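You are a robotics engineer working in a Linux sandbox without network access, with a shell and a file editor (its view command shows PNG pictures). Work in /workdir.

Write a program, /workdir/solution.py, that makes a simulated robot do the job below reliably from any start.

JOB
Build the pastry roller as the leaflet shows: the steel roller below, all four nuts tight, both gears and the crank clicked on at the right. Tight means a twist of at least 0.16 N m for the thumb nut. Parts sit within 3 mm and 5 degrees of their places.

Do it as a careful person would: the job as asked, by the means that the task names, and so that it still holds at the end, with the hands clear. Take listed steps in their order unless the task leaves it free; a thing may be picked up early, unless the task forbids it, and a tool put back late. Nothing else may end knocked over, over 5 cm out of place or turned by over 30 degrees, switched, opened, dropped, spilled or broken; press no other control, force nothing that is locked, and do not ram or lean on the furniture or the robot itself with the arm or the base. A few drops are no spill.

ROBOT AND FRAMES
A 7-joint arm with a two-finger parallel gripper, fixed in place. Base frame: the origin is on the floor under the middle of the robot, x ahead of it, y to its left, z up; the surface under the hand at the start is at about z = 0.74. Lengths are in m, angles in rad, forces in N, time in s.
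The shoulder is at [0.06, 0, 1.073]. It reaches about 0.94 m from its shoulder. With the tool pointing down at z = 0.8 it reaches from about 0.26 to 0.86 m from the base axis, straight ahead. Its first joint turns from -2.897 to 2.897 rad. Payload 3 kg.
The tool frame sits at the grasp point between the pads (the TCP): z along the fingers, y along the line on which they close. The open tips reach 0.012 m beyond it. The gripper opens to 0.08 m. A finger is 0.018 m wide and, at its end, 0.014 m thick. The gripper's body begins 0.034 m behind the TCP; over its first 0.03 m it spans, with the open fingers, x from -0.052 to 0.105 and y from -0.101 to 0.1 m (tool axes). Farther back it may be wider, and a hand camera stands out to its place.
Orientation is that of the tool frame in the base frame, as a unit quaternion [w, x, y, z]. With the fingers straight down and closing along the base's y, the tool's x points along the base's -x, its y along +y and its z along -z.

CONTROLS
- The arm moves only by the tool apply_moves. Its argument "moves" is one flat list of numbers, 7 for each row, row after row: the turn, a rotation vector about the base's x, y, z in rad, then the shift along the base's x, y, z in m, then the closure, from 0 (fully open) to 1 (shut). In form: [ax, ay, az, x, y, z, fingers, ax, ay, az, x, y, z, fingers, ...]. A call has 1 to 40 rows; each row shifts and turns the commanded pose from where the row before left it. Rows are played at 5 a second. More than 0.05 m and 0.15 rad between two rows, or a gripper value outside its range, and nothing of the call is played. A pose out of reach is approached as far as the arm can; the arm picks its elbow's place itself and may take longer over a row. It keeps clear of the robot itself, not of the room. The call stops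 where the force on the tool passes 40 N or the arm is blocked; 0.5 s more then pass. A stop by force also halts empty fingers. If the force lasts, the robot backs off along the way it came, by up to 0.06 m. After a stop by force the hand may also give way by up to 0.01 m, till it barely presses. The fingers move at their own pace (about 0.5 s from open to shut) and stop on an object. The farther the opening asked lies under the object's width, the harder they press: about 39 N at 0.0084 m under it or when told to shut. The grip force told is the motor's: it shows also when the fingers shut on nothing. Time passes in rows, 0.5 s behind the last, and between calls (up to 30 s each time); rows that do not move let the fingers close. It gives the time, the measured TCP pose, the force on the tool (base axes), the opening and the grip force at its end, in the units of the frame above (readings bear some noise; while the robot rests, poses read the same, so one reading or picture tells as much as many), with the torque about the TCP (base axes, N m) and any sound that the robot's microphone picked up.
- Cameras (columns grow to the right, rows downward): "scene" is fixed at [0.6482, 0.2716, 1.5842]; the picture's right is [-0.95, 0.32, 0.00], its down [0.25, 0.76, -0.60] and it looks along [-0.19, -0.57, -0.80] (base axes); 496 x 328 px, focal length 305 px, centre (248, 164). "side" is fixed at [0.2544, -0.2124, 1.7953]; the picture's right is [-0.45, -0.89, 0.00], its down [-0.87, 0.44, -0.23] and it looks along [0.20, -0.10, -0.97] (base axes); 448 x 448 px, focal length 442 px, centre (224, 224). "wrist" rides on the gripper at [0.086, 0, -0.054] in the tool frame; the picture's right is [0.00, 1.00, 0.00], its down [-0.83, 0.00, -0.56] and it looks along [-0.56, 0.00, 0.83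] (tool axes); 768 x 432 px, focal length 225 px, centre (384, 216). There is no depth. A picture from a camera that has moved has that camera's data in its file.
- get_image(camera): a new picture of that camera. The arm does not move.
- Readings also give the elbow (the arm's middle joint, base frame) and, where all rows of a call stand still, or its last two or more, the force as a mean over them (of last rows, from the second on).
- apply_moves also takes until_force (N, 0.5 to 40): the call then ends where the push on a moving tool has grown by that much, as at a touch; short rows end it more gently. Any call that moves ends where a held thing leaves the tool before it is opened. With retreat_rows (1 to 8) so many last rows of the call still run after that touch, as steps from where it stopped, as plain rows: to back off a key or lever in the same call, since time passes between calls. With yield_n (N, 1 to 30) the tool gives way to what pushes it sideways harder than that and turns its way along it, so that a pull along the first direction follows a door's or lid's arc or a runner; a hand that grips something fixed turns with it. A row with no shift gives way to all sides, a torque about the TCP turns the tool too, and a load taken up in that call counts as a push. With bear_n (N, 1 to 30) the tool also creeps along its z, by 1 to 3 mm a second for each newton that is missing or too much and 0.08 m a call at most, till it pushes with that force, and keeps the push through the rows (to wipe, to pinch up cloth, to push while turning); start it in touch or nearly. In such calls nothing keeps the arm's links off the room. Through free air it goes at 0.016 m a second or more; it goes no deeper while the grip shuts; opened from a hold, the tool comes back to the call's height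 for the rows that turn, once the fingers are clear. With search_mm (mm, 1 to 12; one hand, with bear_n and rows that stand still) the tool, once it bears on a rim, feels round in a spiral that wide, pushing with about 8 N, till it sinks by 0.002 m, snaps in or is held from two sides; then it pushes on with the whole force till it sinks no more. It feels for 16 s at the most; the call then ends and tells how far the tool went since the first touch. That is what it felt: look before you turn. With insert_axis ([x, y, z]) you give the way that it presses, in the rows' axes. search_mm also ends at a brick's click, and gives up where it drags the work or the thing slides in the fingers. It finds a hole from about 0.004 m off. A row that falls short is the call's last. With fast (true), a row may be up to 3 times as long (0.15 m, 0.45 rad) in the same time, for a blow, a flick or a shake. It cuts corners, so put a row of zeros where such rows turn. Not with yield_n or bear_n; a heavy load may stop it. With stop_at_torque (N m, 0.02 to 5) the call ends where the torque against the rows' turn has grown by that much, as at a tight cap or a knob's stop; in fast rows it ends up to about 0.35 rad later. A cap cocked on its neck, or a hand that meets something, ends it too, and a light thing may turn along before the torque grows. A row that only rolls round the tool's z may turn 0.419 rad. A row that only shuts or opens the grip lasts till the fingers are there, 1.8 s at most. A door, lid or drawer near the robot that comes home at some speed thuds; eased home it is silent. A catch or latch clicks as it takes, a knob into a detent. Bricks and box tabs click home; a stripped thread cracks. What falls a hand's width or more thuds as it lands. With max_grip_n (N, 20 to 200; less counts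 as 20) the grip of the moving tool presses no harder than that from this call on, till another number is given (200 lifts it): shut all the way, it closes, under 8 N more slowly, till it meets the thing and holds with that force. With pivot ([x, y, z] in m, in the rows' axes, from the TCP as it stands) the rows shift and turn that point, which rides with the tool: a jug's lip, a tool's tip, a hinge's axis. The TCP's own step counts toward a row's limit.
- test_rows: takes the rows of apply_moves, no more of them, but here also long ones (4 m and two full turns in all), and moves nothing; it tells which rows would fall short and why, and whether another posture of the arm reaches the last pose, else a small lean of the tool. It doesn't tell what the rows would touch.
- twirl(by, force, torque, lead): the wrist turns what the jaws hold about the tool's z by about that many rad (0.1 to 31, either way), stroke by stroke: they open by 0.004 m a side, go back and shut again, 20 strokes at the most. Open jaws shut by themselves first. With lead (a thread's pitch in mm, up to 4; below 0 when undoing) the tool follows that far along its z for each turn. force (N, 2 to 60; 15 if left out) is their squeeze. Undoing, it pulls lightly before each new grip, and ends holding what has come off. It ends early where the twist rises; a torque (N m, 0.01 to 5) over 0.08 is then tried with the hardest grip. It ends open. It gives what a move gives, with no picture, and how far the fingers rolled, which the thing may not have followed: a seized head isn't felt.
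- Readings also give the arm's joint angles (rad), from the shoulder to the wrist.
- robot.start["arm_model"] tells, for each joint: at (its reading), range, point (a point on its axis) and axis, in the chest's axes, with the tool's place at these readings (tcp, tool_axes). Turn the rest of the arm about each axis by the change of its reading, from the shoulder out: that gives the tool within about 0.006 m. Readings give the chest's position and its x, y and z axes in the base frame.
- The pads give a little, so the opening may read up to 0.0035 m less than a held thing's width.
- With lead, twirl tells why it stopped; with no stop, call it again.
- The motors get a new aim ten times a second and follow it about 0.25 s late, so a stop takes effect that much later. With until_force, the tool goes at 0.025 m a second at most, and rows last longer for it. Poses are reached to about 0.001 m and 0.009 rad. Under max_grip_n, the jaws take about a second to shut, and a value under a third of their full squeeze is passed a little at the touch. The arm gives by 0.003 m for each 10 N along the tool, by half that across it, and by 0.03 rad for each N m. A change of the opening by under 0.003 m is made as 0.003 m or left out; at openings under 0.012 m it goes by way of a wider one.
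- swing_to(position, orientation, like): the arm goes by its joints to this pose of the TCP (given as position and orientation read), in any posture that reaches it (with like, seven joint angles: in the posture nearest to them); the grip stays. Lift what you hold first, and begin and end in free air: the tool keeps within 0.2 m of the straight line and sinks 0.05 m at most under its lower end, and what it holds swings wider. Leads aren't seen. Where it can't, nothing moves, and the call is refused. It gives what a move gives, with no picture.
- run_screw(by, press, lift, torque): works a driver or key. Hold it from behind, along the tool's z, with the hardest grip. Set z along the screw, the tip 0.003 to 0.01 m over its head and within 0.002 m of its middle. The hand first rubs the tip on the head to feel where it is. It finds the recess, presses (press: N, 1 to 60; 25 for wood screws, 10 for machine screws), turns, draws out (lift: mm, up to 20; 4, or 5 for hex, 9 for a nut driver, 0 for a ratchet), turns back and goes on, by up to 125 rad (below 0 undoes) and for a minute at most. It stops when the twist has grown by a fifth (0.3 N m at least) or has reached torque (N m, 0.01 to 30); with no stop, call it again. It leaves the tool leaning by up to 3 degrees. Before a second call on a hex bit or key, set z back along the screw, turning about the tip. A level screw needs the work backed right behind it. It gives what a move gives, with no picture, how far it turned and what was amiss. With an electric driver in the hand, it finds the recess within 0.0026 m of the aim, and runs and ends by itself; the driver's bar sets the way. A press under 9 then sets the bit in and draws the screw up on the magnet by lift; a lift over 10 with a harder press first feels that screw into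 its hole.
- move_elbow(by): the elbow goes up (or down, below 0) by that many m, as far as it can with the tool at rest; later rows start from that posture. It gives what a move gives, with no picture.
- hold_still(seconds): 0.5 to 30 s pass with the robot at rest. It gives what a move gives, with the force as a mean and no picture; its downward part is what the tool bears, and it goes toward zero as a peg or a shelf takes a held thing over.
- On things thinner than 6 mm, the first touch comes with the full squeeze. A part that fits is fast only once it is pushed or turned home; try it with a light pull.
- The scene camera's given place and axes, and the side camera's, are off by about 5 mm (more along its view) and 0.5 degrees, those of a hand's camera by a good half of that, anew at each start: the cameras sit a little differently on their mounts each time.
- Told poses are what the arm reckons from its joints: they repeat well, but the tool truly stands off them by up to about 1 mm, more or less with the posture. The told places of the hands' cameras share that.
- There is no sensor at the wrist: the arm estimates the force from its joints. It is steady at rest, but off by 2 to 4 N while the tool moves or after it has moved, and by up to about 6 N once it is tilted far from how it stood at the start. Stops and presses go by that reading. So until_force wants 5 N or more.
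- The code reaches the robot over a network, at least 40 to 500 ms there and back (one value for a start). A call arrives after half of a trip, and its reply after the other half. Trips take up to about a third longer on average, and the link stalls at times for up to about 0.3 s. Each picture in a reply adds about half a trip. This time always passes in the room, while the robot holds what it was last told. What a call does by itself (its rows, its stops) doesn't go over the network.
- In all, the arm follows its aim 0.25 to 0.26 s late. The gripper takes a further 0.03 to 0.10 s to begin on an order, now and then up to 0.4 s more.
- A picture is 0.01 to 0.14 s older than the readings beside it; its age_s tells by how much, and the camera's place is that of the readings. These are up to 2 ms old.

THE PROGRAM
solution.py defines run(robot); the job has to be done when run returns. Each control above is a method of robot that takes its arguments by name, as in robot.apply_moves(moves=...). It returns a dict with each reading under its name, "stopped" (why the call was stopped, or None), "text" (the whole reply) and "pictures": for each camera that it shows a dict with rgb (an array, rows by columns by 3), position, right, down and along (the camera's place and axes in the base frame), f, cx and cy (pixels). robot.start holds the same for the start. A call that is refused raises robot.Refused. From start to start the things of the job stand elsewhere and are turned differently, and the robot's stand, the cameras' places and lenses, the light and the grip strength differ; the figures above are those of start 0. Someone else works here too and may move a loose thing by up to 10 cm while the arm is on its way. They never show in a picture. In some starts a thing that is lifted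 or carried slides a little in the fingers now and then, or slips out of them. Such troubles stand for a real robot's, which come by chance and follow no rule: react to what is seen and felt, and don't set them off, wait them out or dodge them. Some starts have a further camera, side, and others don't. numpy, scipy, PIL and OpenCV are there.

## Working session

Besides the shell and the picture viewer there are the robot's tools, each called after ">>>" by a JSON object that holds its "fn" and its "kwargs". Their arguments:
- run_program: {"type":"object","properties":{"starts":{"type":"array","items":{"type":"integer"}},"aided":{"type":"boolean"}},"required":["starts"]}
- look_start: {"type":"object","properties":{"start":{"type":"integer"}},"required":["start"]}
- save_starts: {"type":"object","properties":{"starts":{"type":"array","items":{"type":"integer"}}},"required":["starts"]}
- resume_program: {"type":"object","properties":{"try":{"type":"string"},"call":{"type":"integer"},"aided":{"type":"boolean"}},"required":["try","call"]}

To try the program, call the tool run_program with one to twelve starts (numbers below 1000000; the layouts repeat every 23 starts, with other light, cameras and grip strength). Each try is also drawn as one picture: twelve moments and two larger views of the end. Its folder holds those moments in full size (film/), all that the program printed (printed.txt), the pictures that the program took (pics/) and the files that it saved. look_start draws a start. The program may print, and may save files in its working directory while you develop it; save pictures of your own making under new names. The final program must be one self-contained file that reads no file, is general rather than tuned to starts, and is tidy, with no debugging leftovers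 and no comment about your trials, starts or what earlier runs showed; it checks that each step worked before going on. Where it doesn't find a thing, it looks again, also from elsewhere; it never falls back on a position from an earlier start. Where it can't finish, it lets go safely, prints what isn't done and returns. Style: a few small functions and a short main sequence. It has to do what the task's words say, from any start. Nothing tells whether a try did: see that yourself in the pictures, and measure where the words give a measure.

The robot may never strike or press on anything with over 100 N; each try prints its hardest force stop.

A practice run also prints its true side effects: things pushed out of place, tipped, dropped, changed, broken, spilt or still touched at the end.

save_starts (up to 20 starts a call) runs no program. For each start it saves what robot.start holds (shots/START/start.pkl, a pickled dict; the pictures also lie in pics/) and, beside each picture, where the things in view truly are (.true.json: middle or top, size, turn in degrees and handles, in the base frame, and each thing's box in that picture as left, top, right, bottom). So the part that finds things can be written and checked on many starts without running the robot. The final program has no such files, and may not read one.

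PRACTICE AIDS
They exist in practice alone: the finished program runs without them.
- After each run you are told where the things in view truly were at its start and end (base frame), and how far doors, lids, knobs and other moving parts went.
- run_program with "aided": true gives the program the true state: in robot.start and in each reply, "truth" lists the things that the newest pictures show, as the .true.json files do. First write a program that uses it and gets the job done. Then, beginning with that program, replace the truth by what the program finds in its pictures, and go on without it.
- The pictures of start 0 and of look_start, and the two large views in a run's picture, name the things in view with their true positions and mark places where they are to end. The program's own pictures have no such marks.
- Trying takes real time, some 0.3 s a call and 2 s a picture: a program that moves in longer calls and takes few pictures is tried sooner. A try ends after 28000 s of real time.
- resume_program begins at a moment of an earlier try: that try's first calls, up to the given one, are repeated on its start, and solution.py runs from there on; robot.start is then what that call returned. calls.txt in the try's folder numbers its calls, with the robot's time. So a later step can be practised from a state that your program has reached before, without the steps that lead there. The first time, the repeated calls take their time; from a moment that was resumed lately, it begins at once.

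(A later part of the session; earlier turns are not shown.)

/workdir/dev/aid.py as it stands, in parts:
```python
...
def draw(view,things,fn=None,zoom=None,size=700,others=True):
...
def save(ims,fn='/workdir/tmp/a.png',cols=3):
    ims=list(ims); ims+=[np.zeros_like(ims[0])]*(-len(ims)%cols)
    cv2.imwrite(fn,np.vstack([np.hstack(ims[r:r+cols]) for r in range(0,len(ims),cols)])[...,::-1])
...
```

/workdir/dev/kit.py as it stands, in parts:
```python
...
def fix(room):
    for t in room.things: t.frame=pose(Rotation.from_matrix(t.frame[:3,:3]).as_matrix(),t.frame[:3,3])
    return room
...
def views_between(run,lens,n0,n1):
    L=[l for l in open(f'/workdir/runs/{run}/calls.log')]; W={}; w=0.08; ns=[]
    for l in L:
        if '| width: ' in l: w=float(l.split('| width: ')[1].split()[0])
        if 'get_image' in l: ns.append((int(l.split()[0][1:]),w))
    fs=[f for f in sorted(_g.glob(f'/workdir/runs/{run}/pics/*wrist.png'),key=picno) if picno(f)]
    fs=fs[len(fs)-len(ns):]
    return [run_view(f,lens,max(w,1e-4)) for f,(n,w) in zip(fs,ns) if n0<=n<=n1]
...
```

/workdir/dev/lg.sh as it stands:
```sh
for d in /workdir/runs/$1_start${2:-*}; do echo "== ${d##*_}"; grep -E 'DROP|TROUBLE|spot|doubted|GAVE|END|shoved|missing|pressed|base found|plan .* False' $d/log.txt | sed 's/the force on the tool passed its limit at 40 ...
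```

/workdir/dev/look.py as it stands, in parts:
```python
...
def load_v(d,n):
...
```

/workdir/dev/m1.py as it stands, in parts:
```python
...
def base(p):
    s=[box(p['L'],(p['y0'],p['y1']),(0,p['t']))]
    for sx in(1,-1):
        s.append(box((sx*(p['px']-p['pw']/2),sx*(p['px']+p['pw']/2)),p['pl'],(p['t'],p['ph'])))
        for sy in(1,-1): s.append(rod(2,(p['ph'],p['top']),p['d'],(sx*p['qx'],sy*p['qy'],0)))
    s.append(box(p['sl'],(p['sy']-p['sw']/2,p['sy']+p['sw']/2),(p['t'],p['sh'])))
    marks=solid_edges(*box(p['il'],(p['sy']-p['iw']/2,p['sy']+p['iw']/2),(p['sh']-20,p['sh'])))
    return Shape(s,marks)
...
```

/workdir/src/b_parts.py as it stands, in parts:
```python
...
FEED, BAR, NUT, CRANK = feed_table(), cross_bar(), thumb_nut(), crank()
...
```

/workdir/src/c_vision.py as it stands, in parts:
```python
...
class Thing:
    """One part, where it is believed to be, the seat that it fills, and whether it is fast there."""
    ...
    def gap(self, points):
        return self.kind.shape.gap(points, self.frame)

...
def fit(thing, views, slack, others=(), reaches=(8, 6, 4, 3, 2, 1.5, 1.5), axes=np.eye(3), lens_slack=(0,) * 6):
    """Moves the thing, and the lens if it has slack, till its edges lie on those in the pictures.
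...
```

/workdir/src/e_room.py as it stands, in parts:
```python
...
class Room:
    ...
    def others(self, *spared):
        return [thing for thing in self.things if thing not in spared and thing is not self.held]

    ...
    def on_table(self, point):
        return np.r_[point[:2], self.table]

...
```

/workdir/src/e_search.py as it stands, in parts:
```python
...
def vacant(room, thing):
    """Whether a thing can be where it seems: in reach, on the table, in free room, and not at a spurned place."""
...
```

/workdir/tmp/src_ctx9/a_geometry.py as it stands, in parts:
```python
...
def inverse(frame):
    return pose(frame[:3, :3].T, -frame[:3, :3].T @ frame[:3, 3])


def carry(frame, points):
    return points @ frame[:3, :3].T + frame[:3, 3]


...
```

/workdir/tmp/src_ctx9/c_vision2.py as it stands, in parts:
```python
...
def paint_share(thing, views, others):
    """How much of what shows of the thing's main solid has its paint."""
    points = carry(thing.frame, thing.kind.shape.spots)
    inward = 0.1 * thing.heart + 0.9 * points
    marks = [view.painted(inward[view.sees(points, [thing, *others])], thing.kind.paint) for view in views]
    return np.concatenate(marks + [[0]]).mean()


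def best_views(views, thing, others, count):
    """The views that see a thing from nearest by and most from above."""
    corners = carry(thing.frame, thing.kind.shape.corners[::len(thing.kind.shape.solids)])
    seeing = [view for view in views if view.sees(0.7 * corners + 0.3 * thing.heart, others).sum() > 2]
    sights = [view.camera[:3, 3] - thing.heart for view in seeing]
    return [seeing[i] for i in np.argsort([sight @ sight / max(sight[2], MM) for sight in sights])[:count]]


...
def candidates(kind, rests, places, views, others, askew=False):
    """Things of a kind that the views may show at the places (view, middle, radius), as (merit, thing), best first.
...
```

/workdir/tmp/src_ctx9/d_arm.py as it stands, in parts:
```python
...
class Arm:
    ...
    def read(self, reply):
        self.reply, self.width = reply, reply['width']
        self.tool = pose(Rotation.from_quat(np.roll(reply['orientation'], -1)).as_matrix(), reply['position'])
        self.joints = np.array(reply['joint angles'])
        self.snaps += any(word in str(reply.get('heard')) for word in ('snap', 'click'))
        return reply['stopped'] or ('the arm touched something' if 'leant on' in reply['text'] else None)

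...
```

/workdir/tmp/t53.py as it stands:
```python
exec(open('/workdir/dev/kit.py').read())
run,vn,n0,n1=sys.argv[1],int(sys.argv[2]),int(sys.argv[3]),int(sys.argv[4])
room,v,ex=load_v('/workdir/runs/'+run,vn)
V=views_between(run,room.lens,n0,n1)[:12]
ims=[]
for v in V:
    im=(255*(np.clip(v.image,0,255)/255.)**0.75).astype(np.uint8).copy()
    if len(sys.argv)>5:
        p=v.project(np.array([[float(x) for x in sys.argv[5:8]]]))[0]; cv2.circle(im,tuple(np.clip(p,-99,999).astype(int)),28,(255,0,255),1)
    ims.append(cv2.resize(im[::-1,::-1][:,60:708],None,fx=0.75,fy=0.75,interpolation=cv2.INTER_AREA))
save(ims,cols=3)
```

>>> {"fn": "run_program", "kwargs": {"starts": [138,141,143,144,145,146,148,149], "aided": true}}

```text
start 138: the program ran to its end; ended at 1479 s after 910 calls; force stops 0; side effects: none; picture: runs/041_start138/film.png
truly, at the start (base frame, m): roller base middle [0.518, -0.404, 0.826], turned -135.0 degrees; bottom bearing middle [0.612, -0.235, 0.751], turned -64.0 degrees; bottom bearing middle [0.826, -0.346, 0.751], turned 141.0 degrees; double bearing middle [0.66, -0.309, 0.761], turned -87.0 degrees; double bearing middle [0.765, -0.385, 0.761], turned -140.0 degrees; bearing cover middle [0.67, -0.144, 0.752], turned -119.0 degrees; bearing cover middle [0.672, 0.018, 0.752], turned -148.0 degrees; steel roller middle [0.367, -0.251, 0.768], turned 136.0 degrees; wooden roller middle [0.427, -0.292, 0.768], turned 136.0 degrees; feed table middle [0.805, -0.229, 0.792], turned 11.0 degrees; cross bar middle [0.542, -0.062, 0.756], turned -135.0 degrees; cross bar middle [0.579, -0.099, 0.756], turned -135.0 degrees; yellow gear middle [0.212, -0.531, 0.768], turned 133.0 degrees; blue gear middle [0.174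, -0.566, 0.768], turned 133.0 degrees; thumb nut middle [0.288, -0.392, 0.748], turned 125.0 degrees; thumb nut middle [0.209, -0.427, 0.748], turned -31.0 degrees
truly, at the end (base frame, m): roller base middle [0.518, -0.404, 0.826], turned -135.0 degrees; bottom bearing middle [0.58, -0.346, 0.813], turned -135.0 degrees; bottom bearing middle [0.459, -0.466, 0.813], turned 45.0 degrees; double bearing middle [0.58, -0.346, 0.845], turned -135.0 degrees; double bearing middle [0.459, -0.467, 0.845], turned 45.0 degrees; bearing cover middle [0.58, -0.346, 0.877], turned -135.0 degrees; bearing cover middle [0.459, -0.467, 0.877], turned 45.0 degrees; steel roller middle [0.505, -0.421, 0.824], turned -45.0 degrees; wooden roller middle [0.513, -0.413, 0.865], turned -45.0 degrees; feed table middle [0.483, -0.369, 0.806], turned 45.0 degrees; cross bar middle [0.499, -0.385, 0.893], turned -135.0 degrees; cross bar middle [0.541, -0.428, 0.893], turned -135.0 degrees; yellow gear middle [0.212, -0.531, 0.768], turned 133.0 degrees; blue gear middle [0.174, -0.566, 0.768], turned 133.0 degrees; thumb nut middle [0.601, -0.368, 0.914], turned 154.0 degrees; thumb nut middle [0.438, -0.445, 0.914], turned -5.0 degrees
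steel roller: the steel roller slipped out
feed table: the feed table slipped out
double bearing: the double bearing slipped out
wooden roller: the wooden roller slipped out
thumb nut: the thumb nut slipped out
thumb nut: the thumb nut is not to be seen
GAVE UP the thumb nut is not to be seen

start 141: the program ran to its end; ended at 1332 s after 1010 calls; force stops 0; side effects: pr blue on the floor; picture: runs/041_start141/film.png
truly, at the start (base frame, m): roller base middle [0.464, -0.452, 0.826], turned -139.0 degrees; bottom bearing middle [0.575, -0.24, 0.751], turned -163.0 degrees; bottom bearing middle [0.45, -0.217, 0.751], turned -133.0 degrees; double bearing middle [0.61, -0.347, 0.761], turned -177.0 degrees; double bearing middle [0.723, -0.373, 0.761], turned 161.0 degrees; bearing cover middle [0.688, -0.263, 0.752], turned -117.0 degrees; bearing cover middle [0.649, -0.475, 0.752], turned -27.0 degrees; steel roller middle [0.332, -0.319, 0.768], turned 135.0 degrees; wooden roller middle [0.391, -0.361, 0.768], turned 135.0 degrees; feed table middle [0.864, -0.29, 0.792], turned 69.0 degrees; cross bar middle [0.524, -0.088, 0.756], turned -130.0 degrees; cross bar middle [0.564, -0.122, 0.756], turned -130.0 degrees; yellow gear middle [0.134, -0.533, 0.768], turned 126.0 degrees; blue gear middle [0.092, -0.563, 0.768], turned 126.0 degrees; thumb nut middle [0.22, -0.485, 0.748], turned 30.0 degrees; thumb nut middle [0.153, -0.45, 0.748], turned -98.0 degrees
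truly, at the end (base frame, m): roller base middle [0.464, -0.452, 0.826], turned -139.0 degrees; bottom bearing middle [0.531, -0.399, 0.813], turned 41.0 degrees; bottom bearing middle [0.402, -0.51, 0.813], turned -139.0 degrees; double bearing middle [0.401, -0.509, 0.845], turned 40.0 degrees; double bearing middle [0.531, -0.399, 0.845], turned 41.0 degrees; bearing cover middle [0.531, -0.399, 0.877], turned -139.0 degrees; bearing cover middle [0.402, -0.51, 0.877], turned -139.0 degrees; wooden roller middle [0.46, -0.459, 0.865], turned -49.0 degrees; feed table middle [0.431, -0.414, 0.806], turned 41.0 degrees; cross bar middle [0.447, -0.432, 0.893], turned -139.0 degrees; cross bar middle [0.486, -0.477, 0.893], turned -139.0 degrees; yellow gear middle [0.388, -0.522, 0.824], turned 131.0 degrees; blue gear middle [-0.259, -0.327, 0.01], turned 83.0 degrees; thumb nut middle [0.55, -0.422, 0.914], turned 45.0 degrees; thumb nut middle [0.421, -0.533, 0.914], turned -111.0 degrees; thumb nut middle [0.382, -0.487, 0.914], turned -77.0 degrees
steel roller: the steel roller slipped out
double bearing: the double bearing slipped out
bearing cover: the bearing cover slipped out
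thumb nut: the thumb nut slipped out
thumb nut: the thumb nut slipped out
yellow gear: the yellow gear slipped out
blue gear: the blue gear slipped out
blue gear: the blue gear is not to be seen
GAVE UP the blue gear is not to be seen

start 143: the program ran to its end; ended at 2023 s after 1089 calls; force stops 1, the hardest at 40 N; side effects: none; picture: runs/041_start143/film.png
truly, at the start (base frame, m): roller base middle [0.679, 0.069, 0.826], turned -92.0 degrees; bottom bearing middle [0.568, 0.171, 0.751], turned 5.0 degrees; bottom bearing middle [0.636, 0.367, 0.751], turned 82.0 degrees; double bearing middle [0.588, 0.41, 0.761], turned -85.0 degrees; double bearing middle [0.65, 0.317, 0.761], turned -89.0 degrees; bearing cover middle [0.653, 0.261, 0.752], turned -90.0 degrees; bearing cover middle [0.745, 0.418, 0.752], turned -147.0 degrees; steel roller middle [0.44, 0.182, 0.768], turned -180.0 degrees; wooden roller middle [0.512, 0.195, 0.768], turned -180.0 degrees; feed table middle [0.747, 0.586, 0.792], turned -96.0 degrees; cross bar middle [0.443, 0.448, 0.756], turned -101.0 degrees; cross bar middle [0.494, 0.438, 0.756], turned -101.0 degrees; yellow gear middle [0.573, -0.151, 0.768], turned 148.0 degrees; blue gear middle [0.545, -0.196, 0.768], turned 148.0 degrees; thumb nut middle [0.444, -0.022, 0.748], turned 162.0 degrees; thumb nut middle [0.501, -0.061, 0.748], turned -163.0 degrees
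truly, at the end (base frame, m): roller base middle [0.679, 0.069, 0.826], turned -92.0 degrees; bottom bearing middle [0.68, -0.016, 0.813], turned -92.0 degrees; bottom bearing middle [0.685, 0.154, 0.813], turned 88.0 degrees; double bearing middle [0.685, 0.155, 0.845], turned -92.0 degrees; double bearing middle [0.68, -0.016, 0.845], turned -91.0 degrees; bearing cover middle [0.685, 0.154, 0.877], turned -92.0 degrees; bearing cover middle [0.68, -0.016, 0.877], turned 89.0 degrees; steel roller middle [0.682, 0.049, 0.824], turned -2.0 degrees; wooden roller middle [0.682, 0.06, 0.865], turned -1.0 degrees; feed table middle [0.629, 0.071, 0.806], turned 88.0 degrees; cross bar middle [0.713, 0.068, 0.893], turned -92.0 degrees; cross bar middle [0.651, 0.37, 0.75], turned -101.0 degrees; yellow gear middle [0.573, -0.151, 0.768], turned 148.0 degrees; blue gear middle [0.545, -0.196, 0.768], turned 148.0 degrees; thumb nut middle [0.444, -0.022, 0.748], turned 162.0 degrees; thumb nut middle [0.501, -0.061, 0.748], turned -163.0 degrees
bottom bearing: the bottom bearing slipped out
feed table: the feed table slipped out
double bearing: the double bearing is not as it was
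double bearing: the double bearing slipped out
cross bar: the cross bar slipped out
GAVE UP the cross bar is not fitted

start 144: the program ran to its end; ended at 1832 s after 1142 calls; force stops 0; side effects: none; picture: runs/041_start144/film.png
truly, at the start (base frame, m): roller base middle [0.628, -0.2, 0.826], turned -74.0 degrees; bottom bearing middle [0.798, 0.172, 0.751], turned -21.0 degrees; bottom bearing middle [0.617, 0.033, 0.751], turned -85.0 degrees; double bearing middle [0.592, 0.108, 0.761], turned -13.0 degrees; double bearing middle [0.715, 0.131, 0.761], turned 87.0 degrees; bearing cover middle [0.633, -0.026, 0.752], turned 65.0 degrees; bearing cover middle [0.52, 0.038, 0.752], turned 19.0 degrees; steel roller middle [0.408, -0.179, 0.768], turned 178.0 degrees; wooden roller middle [0.48, -0.17, 0.768], turned 178.0 degrees; feed table middle [0.473, 0.231, 0.792], turned 156.0 degrees; cross bar middle [0.386, 0.053, 0.756], turned -84.0 degrees; cross bar middle [0.438, 0.058, 0.756], turned -84.0 degrees; yellow gear middle [0.484, -0.476, 0.768], turned -178.0 degrees; blue gear middle [0.487, -0.528, 0.768], turned -178.0 degrees; thumb nut middle [0.417, -0.341, 0.748], turned 61.0 degrees; thumb nut middle [0.398, -0.438, 0.748], turned 94.0 degrees
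truly, at the end (base frame, m): roller base middle [0.628, -0.2, 0.826], turned -74.0 degrees; bottom bearing middle [0.608, -0.118, 0.813], turned -74.0 degrees; bottom bearing middle [0.654, -0.281, 0.813], turned -74.0 degrees; double bearing middle [0.608, -0.117, 0.845], turned -74.0 degrees; double bearing middle [0.654, -0.281, 0.849], turned 106.0 degrees; bearing cover middle [0.69, 0.07, 0.752], turned -1.0 degrees; bearing cover middle [0.52, 0.038, 0.752], turned 19.0 degrees; steel roller middle [0.637, -0.22, 0.824], turned -164.0 degrees; wooden roller middle [0.409, -0.167, 0.768], turned 179.0 degrees; feed table middle [0.579, -0.214, 0.806], turned 106.0 degrees; cross bar middle [0.386, 0.053, 0.756], turned -84.0 degrees; cross bar middle [0.438, 0.058, 0.756], turned -84.0 degrees; yellow gear middle [0.484, -0.476, 0.768], turned -178.0 degrees; blue gear middle [0.487, -0.528, 0.768], turned -178.0 degrees; thumb nut middle [0.417, -0.341, 0.748], turned 61.0 degrees; thumb nut middle [0.398, -0.438, 0.748], turned 94.0 degrees
double bearing: the double bearing slipped out
double bearing: the grip on the double bearing failed
GAVE UP the double bearing is not fitted

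start 145: the program ran to its end; ended at 1119 s after 778 calls; force stops 0; side effects: none; picture: runs/041_start145/film.png
truly, at the start (base frame, m): roller base middle [0.617, 0.405, 0.826], turned -24.0 degrees; bottom bearing middle [0.462, 0.578, 0.751], turned -75.0 degrees; bottom bearing middle [0.337, 0.649, 0.751], turned 118.0 degrees; double bearing middle [0.365, 0.529, 0.761], turned -146.0 degrees; double bearing middle [0.416, 0.609, 0.761], turned -44.0 degrees; bearing cover middle [0.484, 0.507, 0.752], turned 135.0 degrees; bearing cover middle [0.114, 0.643, 0.752], turned 99.0 degrees; steel roller middle [0.408, 0.297, 0.768], turned -140.0 degrees; wooden roller middle [0.456, 0.352, 0.768], turned -140.0 degrees; feed table middle [0.405, 0.778, 0.792], turned -45.0 degrees; cross bar middle [0.208, 0.506, 0.756], turned -42.0 degrees; cross bar middle [0.243, 0.544, 0.756], turned -42.0 degrees; yellow gear middle [0.643, 0.075, 0.768], turned -120.0 degrees; blue gear middle [0.688, 0.049, 0.768], turned -120.0 degrees; thumb nut middle [0.509, 0.16, 0.748], turned -73.0 degrees; thumb nut middle [0.746, 0.147, 0.748], turned 145.0 degrees
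truly, at the end (base frame, m): roller base middle [0.617, 0.405, 0.826], turned -24.0 degrees; bottom bearing middle [0.696, 0.374, 0.813], turned -24.0 degrees; bottom bearing middle [0.54, 0.443, 0.813], turned 156.0 degrees; double bearing middle [0.54, 0.443, 0.845], turned 156.0 degrees; double bearing middle [0.696, 0.373, 0.845], turned -24.0 degrees; bearing cover middle [0.696, 0.373, 0.877], turned 156.0 degrees; bearing cover middle [0.54, 0.443, 0.877], turned -24.0 degrees; steel roller middle [0.636, 0.4, 0.824], turned -114.0 degrees; wooden roller middle [0.625, 0.405, 0.865], turned -114.0 degrees; feed table middle [0.597, 0.359, 0.806], turned -24.0 degrees; cross bar middle [0.607, 0.381, 0.893], turned -24.0 degrees; cross bar middle [0.631, 0.436, 0.893], turned -24.0 degrees; yellow gear middle [0.713, 0.366, 0.824], turned -114.0 degrees; blue gear middle [0.713, 0.366, 0.865], turned 66.0 degrees; thumb nut middle [0.684, 0.346, 0.914], turned -62.0 degrees; thumb nut middle [0.708, 0.4, 0.914], turned -9.0 degrees
bearing cover: the bearing cover slipped out
thumb nut: the thumb nut slipped out
yellow gear: the yellow gear slipped out
done

start 146: the program ran to its end; ended at 2188 s after 1566 calls; force stops 0; side effects: pr idle was dropped, not set down; pr mid1 was dropped, not set down; pr bar2 was dropped, not set down; pr table was dropped, not set down; picture: runs/041_start146/film.png
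truly, at the start (base frame, m): roller base middle [0.345, 0.588, 0.826], turned -1.0 degrees; bottom bearing middle [0.15, 0.476, 0.751], turned 5.0 degrees; bottom bearing middle [0.147, 0.737, 0.751], turned -136.0 degrees; double bearing middle [0.182, 0.62, 0.761], turned -2.0 degrees; double bearing middle [0.06, 0.619, 0.761], turned -59.0 degrees; bearing cover middle [0.043, 0.52, 0.752], turned -16.0 degrees; bearing cover middle [0.038, 0.718, 0.752], turned -141.0 degrees; steel roller middle [0.318, 0.354, 0.768], turned -108.0 degrees; wooden roller middle [0.328, 0.427, 0.768], turned -107.0 degrees; feed table middle [-0.123, 0.599, 0.792], turned -84.0 degrees; cross bar middle [0.033, 0.336, 0.756], turned -7.0 degrees; cross bar middle [0.039, 0.388, 0.756], turned -7.0 degrees; yellow gear middle [0.692, 0.405, 0.768], turned -65.0 degrees; blue gear middle [0.739, 0.427, 0.768], turned -65.0 degrees; thumb nut middle [0.51, 0.338, 0.748], turned 137.0 degrees; thumb nut middle [0.584, 0.476, 0.748], turned -156.0 degrees
truly, at the end (base frame, m): roller base middle [0.345, 0.588, 0.826], turned -1.0 degrees; bottom bearing middle [0.26, 0.593, 0.813], turned -1.0 degrees; bottom bearing middle [0.43, 0.589, 0.813], turned 178.0 degrees; double bearing middle [0.43, 0.589, 0.845], turned -2.0 degrees; double bearing middle [0.26, 0.593, 0.845], turned 179.0 degrees; bearing cover middle [0.43, 0.589, 0.877], turned 178.0 degrees; bearing cover middle [0.26, 0.593, 0.877], turned 179.0 degrees; steel roller middle [0.365, 0.59, 0.824], turned 89.0 degrees; wooden roller middle [0.353, 0.591, 0.865], turned 88.0 degrees; feed table middle [0.345, 0.538, 0.806], turned 179.0 degrees; cross bar middle [0.346, 0.621, 0.893], turned -1.0 degrees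; cross bar middle [0.345, 0.561, 0.893], turned -1.0 degrees; yellow gear middle [0.449, 0.588, 0.824], turned 89.0 degrees; blue gear middle [0.448, 0.588, 0.865], turned -92.0 degrees; thumb nut middle [0.43, 0.559, 0.914], turned 155.0 degrees; thumb nut middle [0.26, 0.563, 0.914], turned -125.0 degrees
feed table: the feed table slipped out
double bearing: the double bearing slipped out
wooden roller: the wooden roller slipped out
bearing cover: the bearing cover slipped out
cross bar: the cross bar slipped out
cross bar: the cross bar slipped out
thumb nut: the thumb nut slipped out
thumb nut: the thumb nut slipped out
blue gear: the blue gear has moved
blue gear: the blue gear does not sit well in the hand
blue gear: the blue gear does not sit well in the hand
done

start 148: the program ran to its end; ended at 1683 s after 1156 calls; force stops 0; side effects: none; picture: runs/041_start148/film.png
truly, at the start (base frame, m): roller base middle [0.752, -0.128, 0.826], turned -87.0 degrees; bottom bearing middle [0.762, 0.047, 0.751], turned 84.0 degrees; bottom bearing middle [0.732, 0.129, 0.751], turned -106.0 degrees; double bearing middle [0.745, 0.375, 0.761], turned 81.0 degrees; double bearing middle [0.855, 0.121, 0.761], turned 97.0 degrees; bearing cover middle [0.61, 0.348, 0.752], turned 109.0 degrees; bearing cover middle [0.851, 0.297, 0.752], turned 169.0 degrees; steel roller middle [0.548, -0.096, 0.768], turned 176.0 degrees; wooden roller middle [0.621, -0.089, 0.768], turned 176.0 degrees; feed table middle [0.697, 0.249, 0.802], turned -27.0 degrees; cross bar middle [0.551, 0.19, 0.756], turned -90.0 degrees; cross bar middle [0.603, 0.19, 0.756], turned -90.0 degrees; yellow gear middle [0.675, -0.464, 0.768], turned -174.0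 degrees; blue gear middle [0.681, -0.516, 0.768], turned -174.0 degrees; thumb nut middle [0.624, -0.285, 0.748], turned -51.0 degrees; thumb nut middle [0.577, -0.359, 0.748], turned -29.0 degrees
truly, at the end (base frame, m): roller base middle [0.752, -0.128, 0.826], turned -87.0 degrees; bottom bearing middle [0.76, -0.212, 0.813], turned 93.0 degrees; bottom bearing middle [0.75, -0.042, 0.813], turned -87.0 degrees; double bearing middle [0.759, -0.212, 0.845], turned 93.0 degrees; double bearing middle [0.749, -0.042, 0.845], turned 93.0 degrees; bearing cover middle [0.749, -0.042, 0.877], turned 93.0 degrees; bearing cover middle [0.759, -0.213, 0.877], turned 93.0 degrees; steel roller middle [0.756, -0.147, 0.824], turned -177.0 degrees; wooden roller middle [0.754, -0.135, 0.865], turned -177.0 degrees; feed table middle [0.702, -0.131, 0.806], turned -86.0 degrees; cross bar middle [0.725, -0.13, 0.893], turned -87.0 degrees; cross bar middle [0.784, -0.126, 0.893], turned -87.0 degrees; yellow gear middle [0.761, -0.231, 0.824], turned -177.0 degrees; blue gear middle [0.76, -0.231, 0.865], turned 3.0 degrees; thumb nut middle [0.72, -0.044, 0.914], turned -35.0 degrees; thumb nut middle [0.79, -0.211, 0.914], turned 154.0 degrees
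feed table: the feed table slipped out
feed table: the feed table is not as it was
double bearing: the double bearing is not as it was
double bearing: the double bearing slipped out
bearing cover: the bearing cover has moved
bearing cover: the bearing cover slipped out
thumb nut: the thumb nut slipped out
thumb nut: the thumb nut slipped out
thumb nut: the grip on the thumb nut failed
yellow gear: the yellow gear slipped out
done

start 149: the program ran to its end; ended at 1478 s after 1053 calls; force stops 0; side effects: none; picture: runs/041_start149/film.png
truly, at the start (base frame, m): roller base middle [0.654, -0.032, 0.826], turned -87.0 degrees; bottom bearing middle [0.589, 0.121, 0.751], turned 62.0 degrees; bottom bearing middle [0.736, 0.146, 0.751], turned -155.0 degrees; double bearing middle [0.616, 0.222, 0.761], turned 45.0 degrees; double bearing middle [0.742, 0.263, 0.761], turned -16.0 degrees; bearing cover middle [0.764, 0.007, 0.752], turned -167.0 degrees; bearing cover middle [0.481, 0.136, 0.752], turned 87.0 degrees; steel roller middle [0.446, -0.058, 0.768], turned 180.0 degrees; wooden roller middle [0.518, -0.046, 0.768], turned 180.0 degrees; feed table middle [0.623, 0.421, 0.792], turned 1.0 degrees; cross bar middle [0.461, 0.282, 0.756], turned -96.0 degrees; cross bar middle [0.513, 0.276, 0.756], turned -96.0 degrees; yellow gear middle [0.463, -0.358, 0.768], turned 166.0 degrees; blue gear middle [0.451, -0.409, 0.768], turned 166.0 degrees; thumb nut middle [0.455, -0.205, 0.748], turned 90.0 degrees; thumb nut middle [0.435, -0.286, 0.748], turned 95.0 degrees
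truly, at the end (base frame, m): roller base middle [0.654, -0.032, 0.826], turned -87.0 degrees; bottom bearing middle [0.661, -0.117, 0.813], turned 93.0 degrees; bottom bearing middle [0.653, 0.054, 0.813], turned 93.0 degrees; double bearing middle [0.661, -0.117, 0.845], turned -87.0 degrees; double bearing middle [0.653, 0.054, 0.845], turned -87.0 degrees; bearing cover middle [0.661, -0.117, 0.877], turned 92.0 degrees; bearing cover middle [0.653, 0.054, 0.877], turned 93.0 degrees; steel roller middle [0.658, -0.051, 0.824], turned -177.0 degrees; wooden roller middle [0.658, -0.039, 0.865], turned 3.0 degrees; feed table middle [0.604, -0.034, 0.806], turned 93.0 degrees; cross bar middle [0.628, -0.033, 0.893], turned -87.0 degrees; cross bar middle [0.688, -0.03, 0.893], turned -87.0 degrees; yellow gear middle [0.662, -0.135, 0.824], turned -177.0 degrees; blue gear middle [0.662, -0.135, 0.865], turned -177.0 degrees; thumb nut middle [0.683, 0.054, 0.914], turned 125.0 degrees; thumb nut middle [0.691, -0.115, 0.914], turned 88.0 degrees
feed table: the feed table slipped out
wooden roller: the wooden roller slipped out
bearing cover: the bearing cover slipped out
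thumb nut: the thumb nut slipped out
blue gear: the blue gear slipped out
blue gear: the blue gear does not go on
blue gear: the blue gear is not as it was
done
```

```bash
cd /workdir; sh dev/lg.sh 041 146 110; grep -E "went|DROP|SEAT" runs/041_start146/log.txt | cut -c1-80 | head -50
```

```text
== start146
#78 missing [] yaw err [0] [ 0.1 0.2 -0.2 2.2 -1.6 -4.3] 
#143 plan wooden roller False 1.7 [180.  0.  0.  0.  0.  0.] 
#168 DROP feed table 0.94 
#169 T feed table slipped out [22]
#196 spot feed table 0.73 [33. 42. 77.] [0. 0.9 0.4] err 2 [23]
#209 spot feed table 0.66 [33. 43. 77.] [-0.  0.9 0.4] err 1 [24]
#268 DROP double 0.73 
#269 T double slipped out [38]
#484 spot double 0.72 [32. 67. 77.] [0. 0.3 1. ] err 1 [39]
#515 DROP wooden roller 0.25 
#516 T wooden roller slipped out [47]
#543 spot wooden roller 0.76 [30. 36. 77.] [ 0. -0. -1.] err 1 [48]
#556 spot wooden roller 0.86 [30. 36. 77.] [ 0. -0. -1.] err 1 [49]
#607 DROP cover 0.12 
#608 T cover slipped out [63]
#633 spot cover 0.66 [ 3. 52. 75.] [-1. 0. 0.] err 1 [64]
#633 plan cover False 3.8 [-62. -80. 80.  8. 15.  0.] 
#691 DROP cross bar 0.32 
#692 T cross bar slipped out [74]
#718 spot cross bar 0.83 [ 5. 42. 74.] [-0. -0. 1.] err 1 [75]
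#731 spot cross bar 0.83 [ 5. 42. 74.] [-0. 0. 1.] err 1 [76]
#753 plan cross bar False 12.1 [ 0.  0. 180. -86.  0. -9.] 
#778 DROP cross bar 0.03 
#779 T cross bar slipped out [86]
#805 spot cross bar 0.85 [ 5. 71. 74.] [0. 0. 1.] err 1 [87]
#861 DROP thumb nut 0.41 
#862 T thumb nut slipped out [103]
#888 spot thumb nut 0.82 [46. 40. 75.] [-0. 0. 1.] err 80 [104]
#901 spot thumb nut 0.74 [46. 40. 75.] [-0. -0. 1.] err 80 [105]
#932 DROP thumb nut 0.44 
#933 T thumb nut slipped out [114]
#960 spot thumb nut 0.81 [52. 55. 75.] [-0. 0. 1.] err 215 [115]
#1005 plan yellow gear False 1.3 [ 0. 180.  0.  0.  0.  5.] 
#1064 pressed 0.9 False [5.9, -0.3, -0.5] 1 [140]
#1080 plan blue gear False 1.9 [ 0. 165.  0.  0.  0.  5.] 
#1102 T blue gear has moved [145]
#1142 T blue gear does not sit well in the hand [154]
#1309 spot blue gear 0.75 [ 5. 71. 76.] [ 0. 0. -1.] err 1 [155]
#1336 T blue gear does not sit well in the hand [164]
#1503 spot blue gear 0.69 [ 4. 71. 76.] [ 0. -0. -1.] err 1 [165]
#1524 plan crank False 4.8 [ 91. -91. 52. 12.  7.  0.] 
#1566 END [180]
#78 SEAT 0 bottom bearing cpu 0 wall 0 rss 316 
#97 went 51.2 51.6 [0.9, -0.1, -2.3] 0 
#100 SEAT 1 bottom bearing cpu 3 wall 32 rss 316 
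#118 went 61.8 60.7 [0.0, 0.8, -2.4] 0 
#121 SEAT 2 steel roller cpu 5 wall 62 rss 316 
#140 went 0.7 0.0 [-0.8, -2.4, 4.2] 0 
#143 SEAT 3 feed table cpu 8 wall 83 rss 316 
#168 DROP feed table 0.94 [ 0. -53. 170.] 0.0 
#231 went -0.2 0.0 [-1.2, 1.5, 3.4] 0 
#234 SEAT 4 double bearing cpu 25 wall 167 rss 316 
#256 went 9.0 9.3 [0.9, -0.3, -1.0] 0 
#259 SEAT 5 double bearing cpu 28 wall 198 rss 316 
#268 DROP double bearing 0.73 [ 56. 42. 250.] 0.0 
#502 went 7.2 6.2 [1.4, 0.5, -1.2] 0 
#505 SEAT 6 wooden roller cpu 408 wall 1263 rss 324 
#515 DROP wooden roller 0.25 [ -25. -172. 226.] 0.0 
#574 went 0.5 0.0 [0.7, -1.7, 3.0] 0 
#577 SEAT 7 bearing cover cpu 422 wall 1323 rss 324 
#595 went 13.1 13.1 [0.8, 0.0, -0.2] 0 
#598 SEAT 8 bearing cover cpu 423 wall 1340 rss 324 
#607 DROP bearing cover 0.12 [-302. -78. 220.] 0.0 
#675 went -0.2 0.0 [1.7, -0.7, 4.1] 0 
#678 SEAT 9 cross bar cpu 440 wall 1416 rss 324 
#691 DROP cross bar 0.32 [-239. -106. 204.] 0.0 
#750 went 0.2 0.0 [-0.5, -2.6, 4.1] 0 
#753 SEAT 10 cross bar cpu 450 wall 1474 rss 324 
#778 DROP cross bar 0.03 [-304. 108. 176.] 0.0 
#824 went -0.0 0.0 [0.2, -2.4, 5.1] 0 
#827 SEAT 11 thumb nut cpu 545 wall 1636 rss 324 
#845 went 6.2 0.0 [0.7, -0.5, 0.0] 0 
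#848 went -0.2 0.0 [1.4, -2.1, 6.8] 0 
#852 SEAT 12 thumb nut cpu 548 wall 1677 rss 324 
#861 DROP thumb nut 0.41 [ 41. -71. 217.] 0.0 
#919 went -0.2 0.0 [1.2, -1.0, 5.5] 0 
#923 SEAT 13 thumb nut cpu 560 wall 1732 rss 324 
#932 DROP thumb nut 0.44 [161. -36. 210.] 0.0 
#979 went 0.2 0.0 [1.4, 0.5, 0.4] 0 
#983 SEAT 14 thumb nut cpu 568 wall 1776 rss 324 
#1001 went -0.5 0.0 [0.1, 2.4, 0.8] 0 
#1005 SEAT 15 yellow gear cpu 570 wall 1795 rss 324 
#1040 went 25.1 21.0 [9.6, -1.2, -3.7] 0 
#1042 went 17.4 21.0 [4.7, -1.8, -0.7] 0 
#1080 SEAT 16 blue gear cpu 581 wall 1862 rss 324 
#1134 went -2.1 0.0 [2.5, -1.2, 0.1] 1 
#1136 went -20.0 0.0 [2.3, -1.8, 0.7] 1 
#1138 went -20.9 0.0 [1.3, -0.5, -1.0] 1 
#1140 went 1.6 0.0 [1.5, -0.5, -1.3] 1 
#1328 went -19.7 0.0 [2.6, -0.9, -1.5] 1 
#1330 went -20.9 0.0 [1.8, -0.7, 0.1] 1 
#1332 went 1.9 0.0 [2.0, -0.8, 0.2] 1 
```

```bash
cd /workdir; cut -c1-120 runs/041_start143/log.txt | sed -n '/SEAT 10/,$p' | grep -vE 'base 0|sight|grip' | head -16; cut -c1-120 runs/041_start144/log.txt | sed -n '/SEAT 5/,$p' | grep -vE 'base 0|sight|grip' | head -24;  sh dev/lg.sh 041 138 110 | tail -4; python3 dev/look.py 041_start144:$(grep -E 'again' runs/041_start144/log.txt | tail -1 | grep -o '\[[0-9]*\]$' | tr -d '[]') 041_start144:$(grep -E 'pressed' runs/041_start144/log.txt | tail -1 | grep -o '\[[0-9]*\]$' | tr -d '[]')
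```

```text
#470 SEAT 10 cross bar cpu 86 wall 575 rss 315 
#470 plan cross bar True 1.3 [ 0. 180.  0.  0.  0. 10.] 
#474 relook 0.9 [-0. -0.  0. -0.2 0.2 0.2] 
#479 DROP cross bar 0.73 [-75. -43. 209.] 0.0 
#480 TROUBLE the cross bar slipped out [77]
#506 spot cross bar 0.73 [61. 23. 75.] [-0. -1. 0.] err 1 [78]
#519 spot cross bar 0.73 [61. 23. 75.] [ 0. -1. -0.] err 1 [79]
#519 plan cross bar False 8.5 [-89. 12. -12. -2. -9.  0.] 
#523 relook 0.93 [-0.  0.2 -0. -0.8 -0.  0.9] 
#534 plan cross bar False 7.2 [90. 0. 0. -0. 3. 0.] 
#538 relook 0.95 [ 0.  0.3 0. -0.9 -0.1 1. ] 
#549 plan cross bar False 7.2 [-90. -0. -0.  0. -3.  0.] 
#553 relook 0.86 [-0.  0.1 -0. -0.3 0.  0. ] 
#564 plan cross bar False 7.2 [ -0. 127. -127.  -0.  3.  0.] 
#568 relook 0.94 [ 0.  0.4 0. -0.7 -0. -0.2] 
#579 plan cross bar False 7.2 [90. 0. 0. -0. 3. 0.] 
#344 SEAT 5 double bearing cpu 78 wall 354 rss 384 
#344 plan bearing cover False 7.7 [ 119. -119.  16.  0.  33.  7.] 
#349 relook 0.98 [ 0.  0.  0.2 -0.7 -0.4 -0.1] 
#361 plan double bearing False 7.7 [ 85. -35. -35.  8. 33.  0.] 
#366 relook 0.83 [ 0.2 0.  0.  0.  0.1 -0.6] 
#397 spot double bearing 0.71 [58. -7. 75.] [-1. -0. 0.] err 1 [47]
#403 shoved [ 2. -1.5 0.1] [-1.2, -0.2, 2.3] None 
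#418 spot double bearing 0.68 [63. -3. 75.] [-1. -0. -0.] err 1 [48]
#418 plan double bearing False 4.6 [76. 58. 58. -8. 33. 0.] 
#423 relook 0.98 [ 0.2 0. -0.1 -0.3 -0.7 -0.1] 
#435 plan double bearing True 3.2 [ 80. -80. 62.  0. 15. 16.] 
#441 relook 0.76 [-0.  0.1 0. -0.5 0.3 -2.2] 
#458 went 10.8 9.3 [-1.8, -2.7, -1.5] 0 
#461 inspect 0.94 [-0.7 0.2 -0.1 0.6 -1.  7.2] [56]
#476 again 0.82 [ 0.4 1.3 -0.2 -0.  0.4 4.7] [57]
#481 pressed 0.1 False [-4.1, 2.3, 12.5] 0 [58]
#483 inspect 0.89 [ 0.7 1.7 -0.2 -0.  0.2 5.1] [59]
#496 again 0.82 [ 0.4 1.5 -0.3 -0.3 0.2 5. ] [60]
#501 pressed 0.1 False [-3.7, 2.5, 13.4] 0 [61]
#503 inspect 0.89 [ 0.9 1.7 -0.2 0. -0.1 5. ] [62]
#516 again 0.84 [ 0.6 1.3 -0.1 -0.4 0.2 5.2] [63]
#521 pressed 0.1 True [-2.4, -0.3, 2.4] 0 [64]
#523 inspect 0.86 [-1.7 1.8 -0.3 -0.4 -0.4 3.7] [65]
#536 again 0.84 [-0.  1.4 -0.1 -0.5 0.5 5.1] [66]
#518 DROP thumb nut 0.97 
#519 T thumb nut slipped out [86]
#910 T thumb nut is not to be seen [109]
#910 GAVE UP the thumb nut is not to be seen 
```

View /workdir/tmp/a.png

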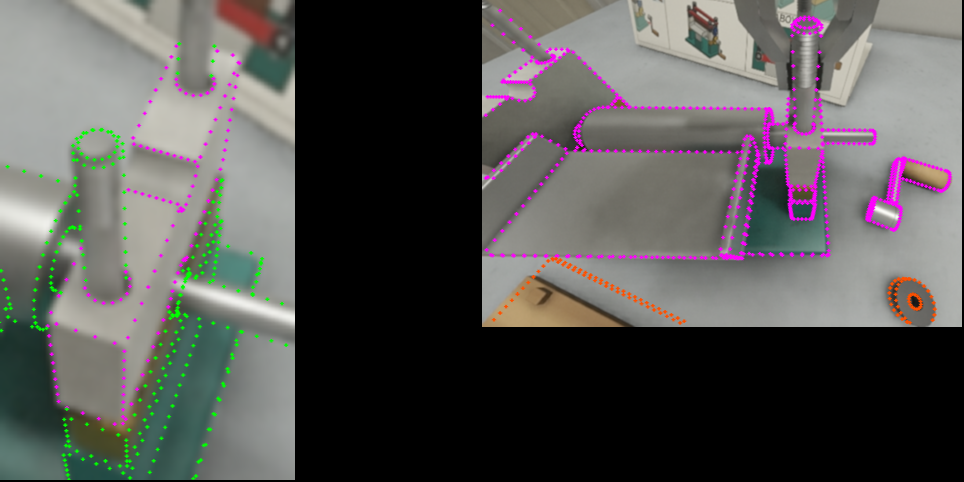

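```bash
cd /workdir; grep -E "DROP thumb" runs/041_start138/log.txt; cut -c1-110 runs/041_start138/log.txt | sed -n '/DROP thumb/,$p' | grep -vE 'base 0|sight|grip' | head -30;  python3 tmp/t53.py 041_start138 86 519 575
```

```text
#518 DROP thumb nut 0.97 [-85. -30. 215.] 0.0 
#518 DROP thumb nut 0.97 [-85. -30. 215.] 0.0 
#519 TROUBLE the thumb nut slipped out [86]
#610 plan thumb nut True 1.0 [180.  0.  0.  0.  0.  6.] 
#615 relook 0.78 [ 0. -0. -0.2 0.4 0.5 -0.1] 
#629 went 0.3 0.0 [0.0, 1.7, 0.7] 0 
#632 inspect 0.76 [ 0.2 0. -0.  0.8 -0.9 0.9] [92]
#633 inspect 0.82 [ 0.2 -0.2 -0.  0.7 -0.9 0.8] [93]
#633 TRUE [ 238.2 -146.3 -165.7] 
#633 SEAT 12 thumb nut cpu 488 wall 1551 rss 253 
#633 plan thumb nut True 1.1 [180.  0.  0.  0.  0.  6.] 
#637 relook 0.83 [ 0.  0. -0.  0.7 -0. -0.1] 
#651 went -0.6 0.0 [-0.9, 2.1, 1.9] 0 
#654 inspect 0.8 [-0.1 0.5 0. -0.2 -0. -0.6] [99]
#655 inspect 0.76 [-0.1 0.4 0. -0.2 -0.2 -0.6] [100]
#655 TRUE [ 0.8 -0.1 -0.2] 
#655 SEAT 13 thumb nut cpu 490 wall 1570 rss 253 
#655 plan thumb nut True 1.1 [ 0. 180.  0.  0.  0.  6.] 
#659 relook 0.69 [ 0.  0.  0.  0.6 -0. -0.1] 
#673 went 6.2 0.0 [-1.5, 1.4, 0.2] 0 
#676 went -0.5 0.0 [-1.6, 1.0, 7.2] 0 
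#679 inspect 0.77 [ 0.2 -0.2 0. -0.7 0.1 -0.2] [107]
#680 inspect 0.84 [ 0.1 -0.1 -0. -0.6 -0.1 -0.1] [108]
#680 TRUE [-0.1 -1.3 -0.1] 
#680 SEAT 14 thumb nut cpu 491 wall 1598 rss 253 
#910 TROUBLE the thumb nut is not to be seen [109]
#910 GAVE UP the thumb nut is not to be seen 
```

View /workdir/tmp/a.png

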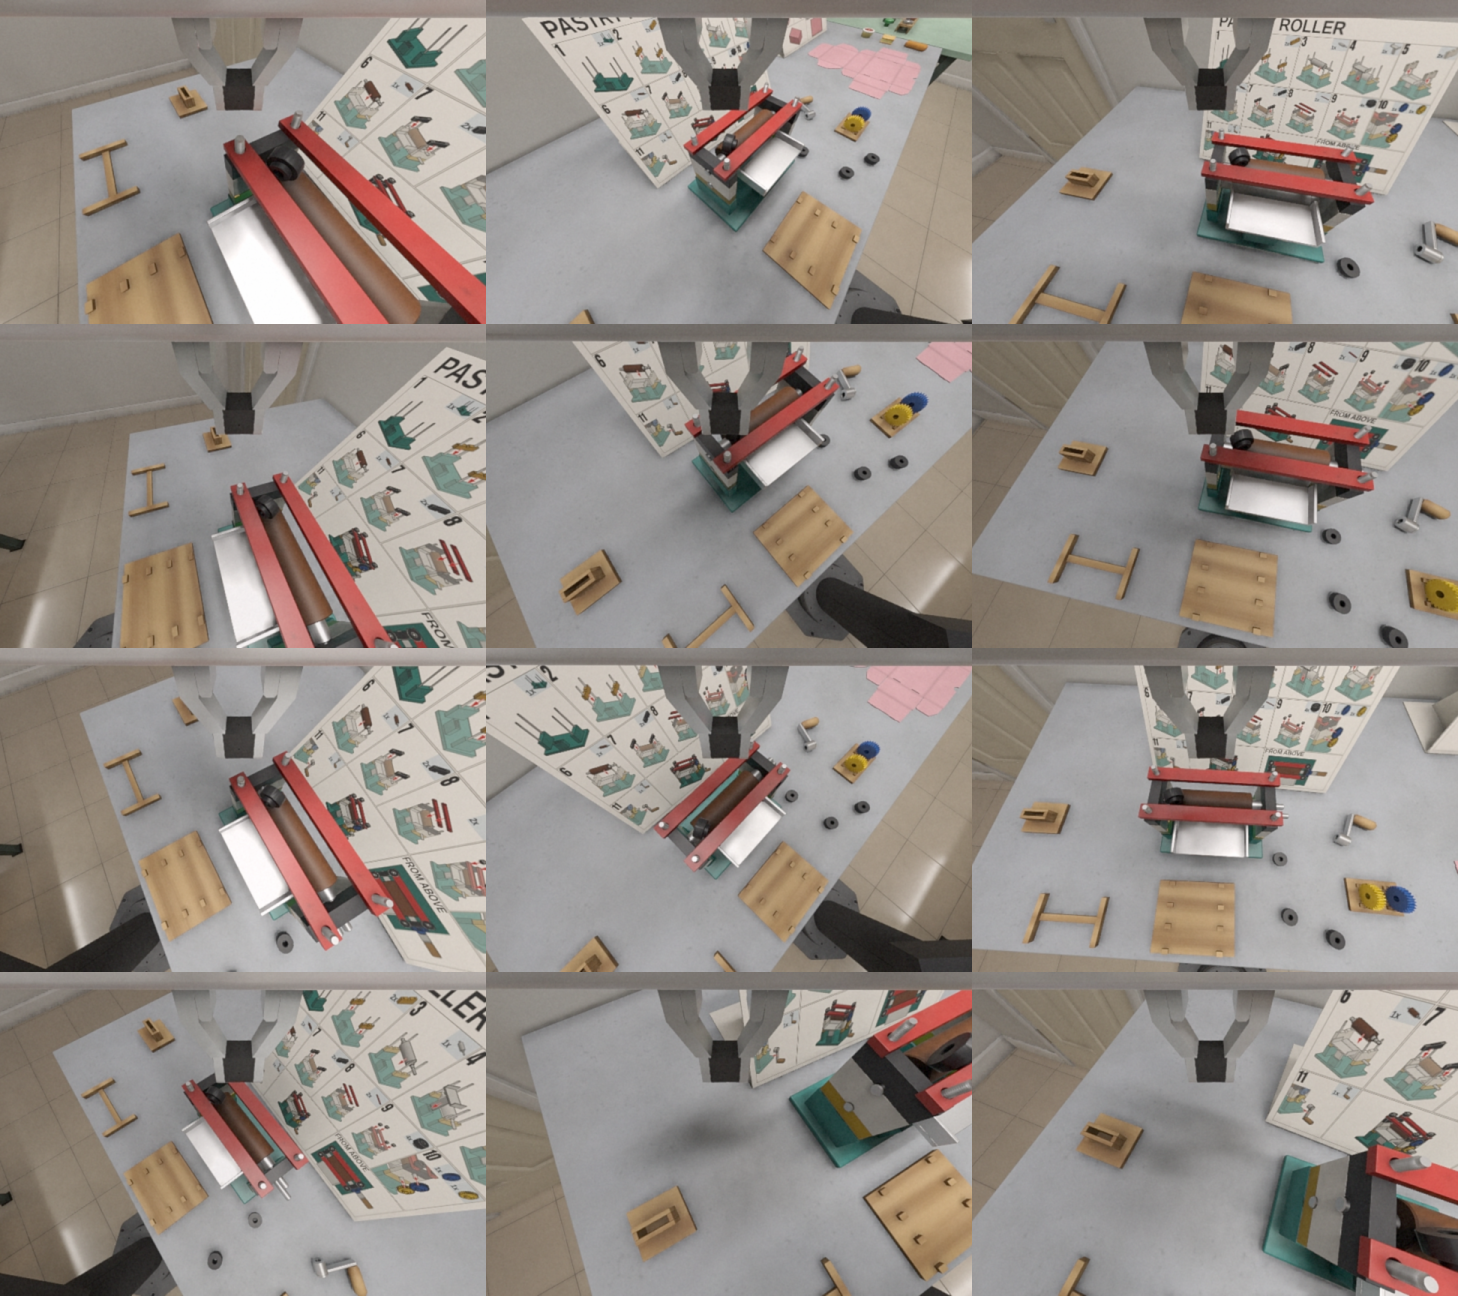

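```bash
cd /workdir; cat > tmp/t76.py <<'E'
exec(open('/workdir/dev/kit.py').read())
run='041_start138'; room,v,ex=load_v('/workdir/runs/'+run,86); fix(room)
V=views_between(run,room.lens,519,575)[1:10]; kind=NUT; B=room.base.frame
p=carry(B,np.array([-0.065,0,0.15]))
for name,VV,r,c in (('ex',V[6:9],0.13,room.base.heart),('ex small',V[6:9],0.04,p),('close',V[:3],0.04,p)):
  pl=[(v,room.on_table(c)+h*Z,r) for v in VV for h in np.arange(0.05,0.18,0.018)]
  for post in (kind.postures,kind.leans):
    t0=time.time(); F=candidates(kind,post,pl,VV,room.others(),True)
    print(name,len(post),round(time.time()-t0))
    for m,th in F[:3]: 
        bv=best_views(VV,th,room.others(),3)
        print('  ',round(m,2),(carry(inverse(B),th.heart)*1000).round(),(B[:3,:3].T@th.frame[:3,2]).round(2),vacant(room,th),round(paint_share(th,bv,room.others()),2),round(fit(Thing(kind,th.frame),bv,(0.01,)*6,room.others(),(1.5,)),2),round(room.base.gap(th.skin)*1000,1))
th=F[0][1]
save([draw(v,[th,room.base],zoom=[0],size=300) for v in V[:3]+V[6:9]],cols=3)
E
OMP_NUM_THREADS=1 timeout 570 python3 tmp/t76.py
```

```text
ex 3 4
   0.29 [-64. -54.  63.] [-1.  0. -0.] True 0.46 0.25 5.8
   0.19 [-63. -56.  81.] [-1.   -0.03 -0.  ] True 0.41 0.36 3.1
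   0.15 [-64. -53.  99.] [-0.99  0.13 -0.  ] True 0.42 0.44 -1.7
ex 6 14
   0.46 [ 69.  15. 133.] [-0.96 -0.01 -0.27] False 0.65 0.78 -5.7
   0.31 [-85.   6. 153.] [-0.91 -0.    0.41] False 0.77 0.48 -7.9
   0.27 [-76.  -8. 172.] [-0.94 -0.01  0.34] True 0.8 0.42 4.2
ex small 3 2
   0.31 [-55.  -8. 159.] [-0.47  0.88 -0.03] True 0.83 0.5 -1.4
   0.31 [-64. -43.  63.] [ 1.   -0.01  0.  ] True 0.61 0.37 0.7
   0.23 [-56.  -6. 153.] [-0.48  0.88 -0.  ] False 0.87 0.39 -5.2
ex small 6 7
   0.32 [-85.   6. 153.] [-0.91 -0.    0.41] False 0.78 0.5 -7.9
   0.32 [-57.  -5. 193.] [-0.06 -0.94 -0.32] True 0.59 0.47 24.5
   0.31 [-57.  -1. 154.] [ 0.35 -0.87 -0.34] False 0.81 0.43 -4.9
close 3 3
   0.4 [-70. -19. 101.] [ 0.99  0.12 -0.02] False 0.72 0.72 -4.6
   0.37 [-69. -22.  99.] [0.99 0.12 0.  ] False 0.59 0.66 -4.2
   0.35 [-65. -17.  81.] [1.   0.04 0.  ] False 0.46 0.56 -5.1
close 6 6
   0.46 [-41. -29. 123.] [-0.   -0.83 -0.56] False 0.8 0.73 -4.2
   0.45 [-44. -28. 121.] [-0.   -0.83 -0.56] False 0.79 0.72 -4.9
   0.39 [-35. -19. 102.] [-0.01  0.88  0.47] False 0.97 0.49 -8.2
```

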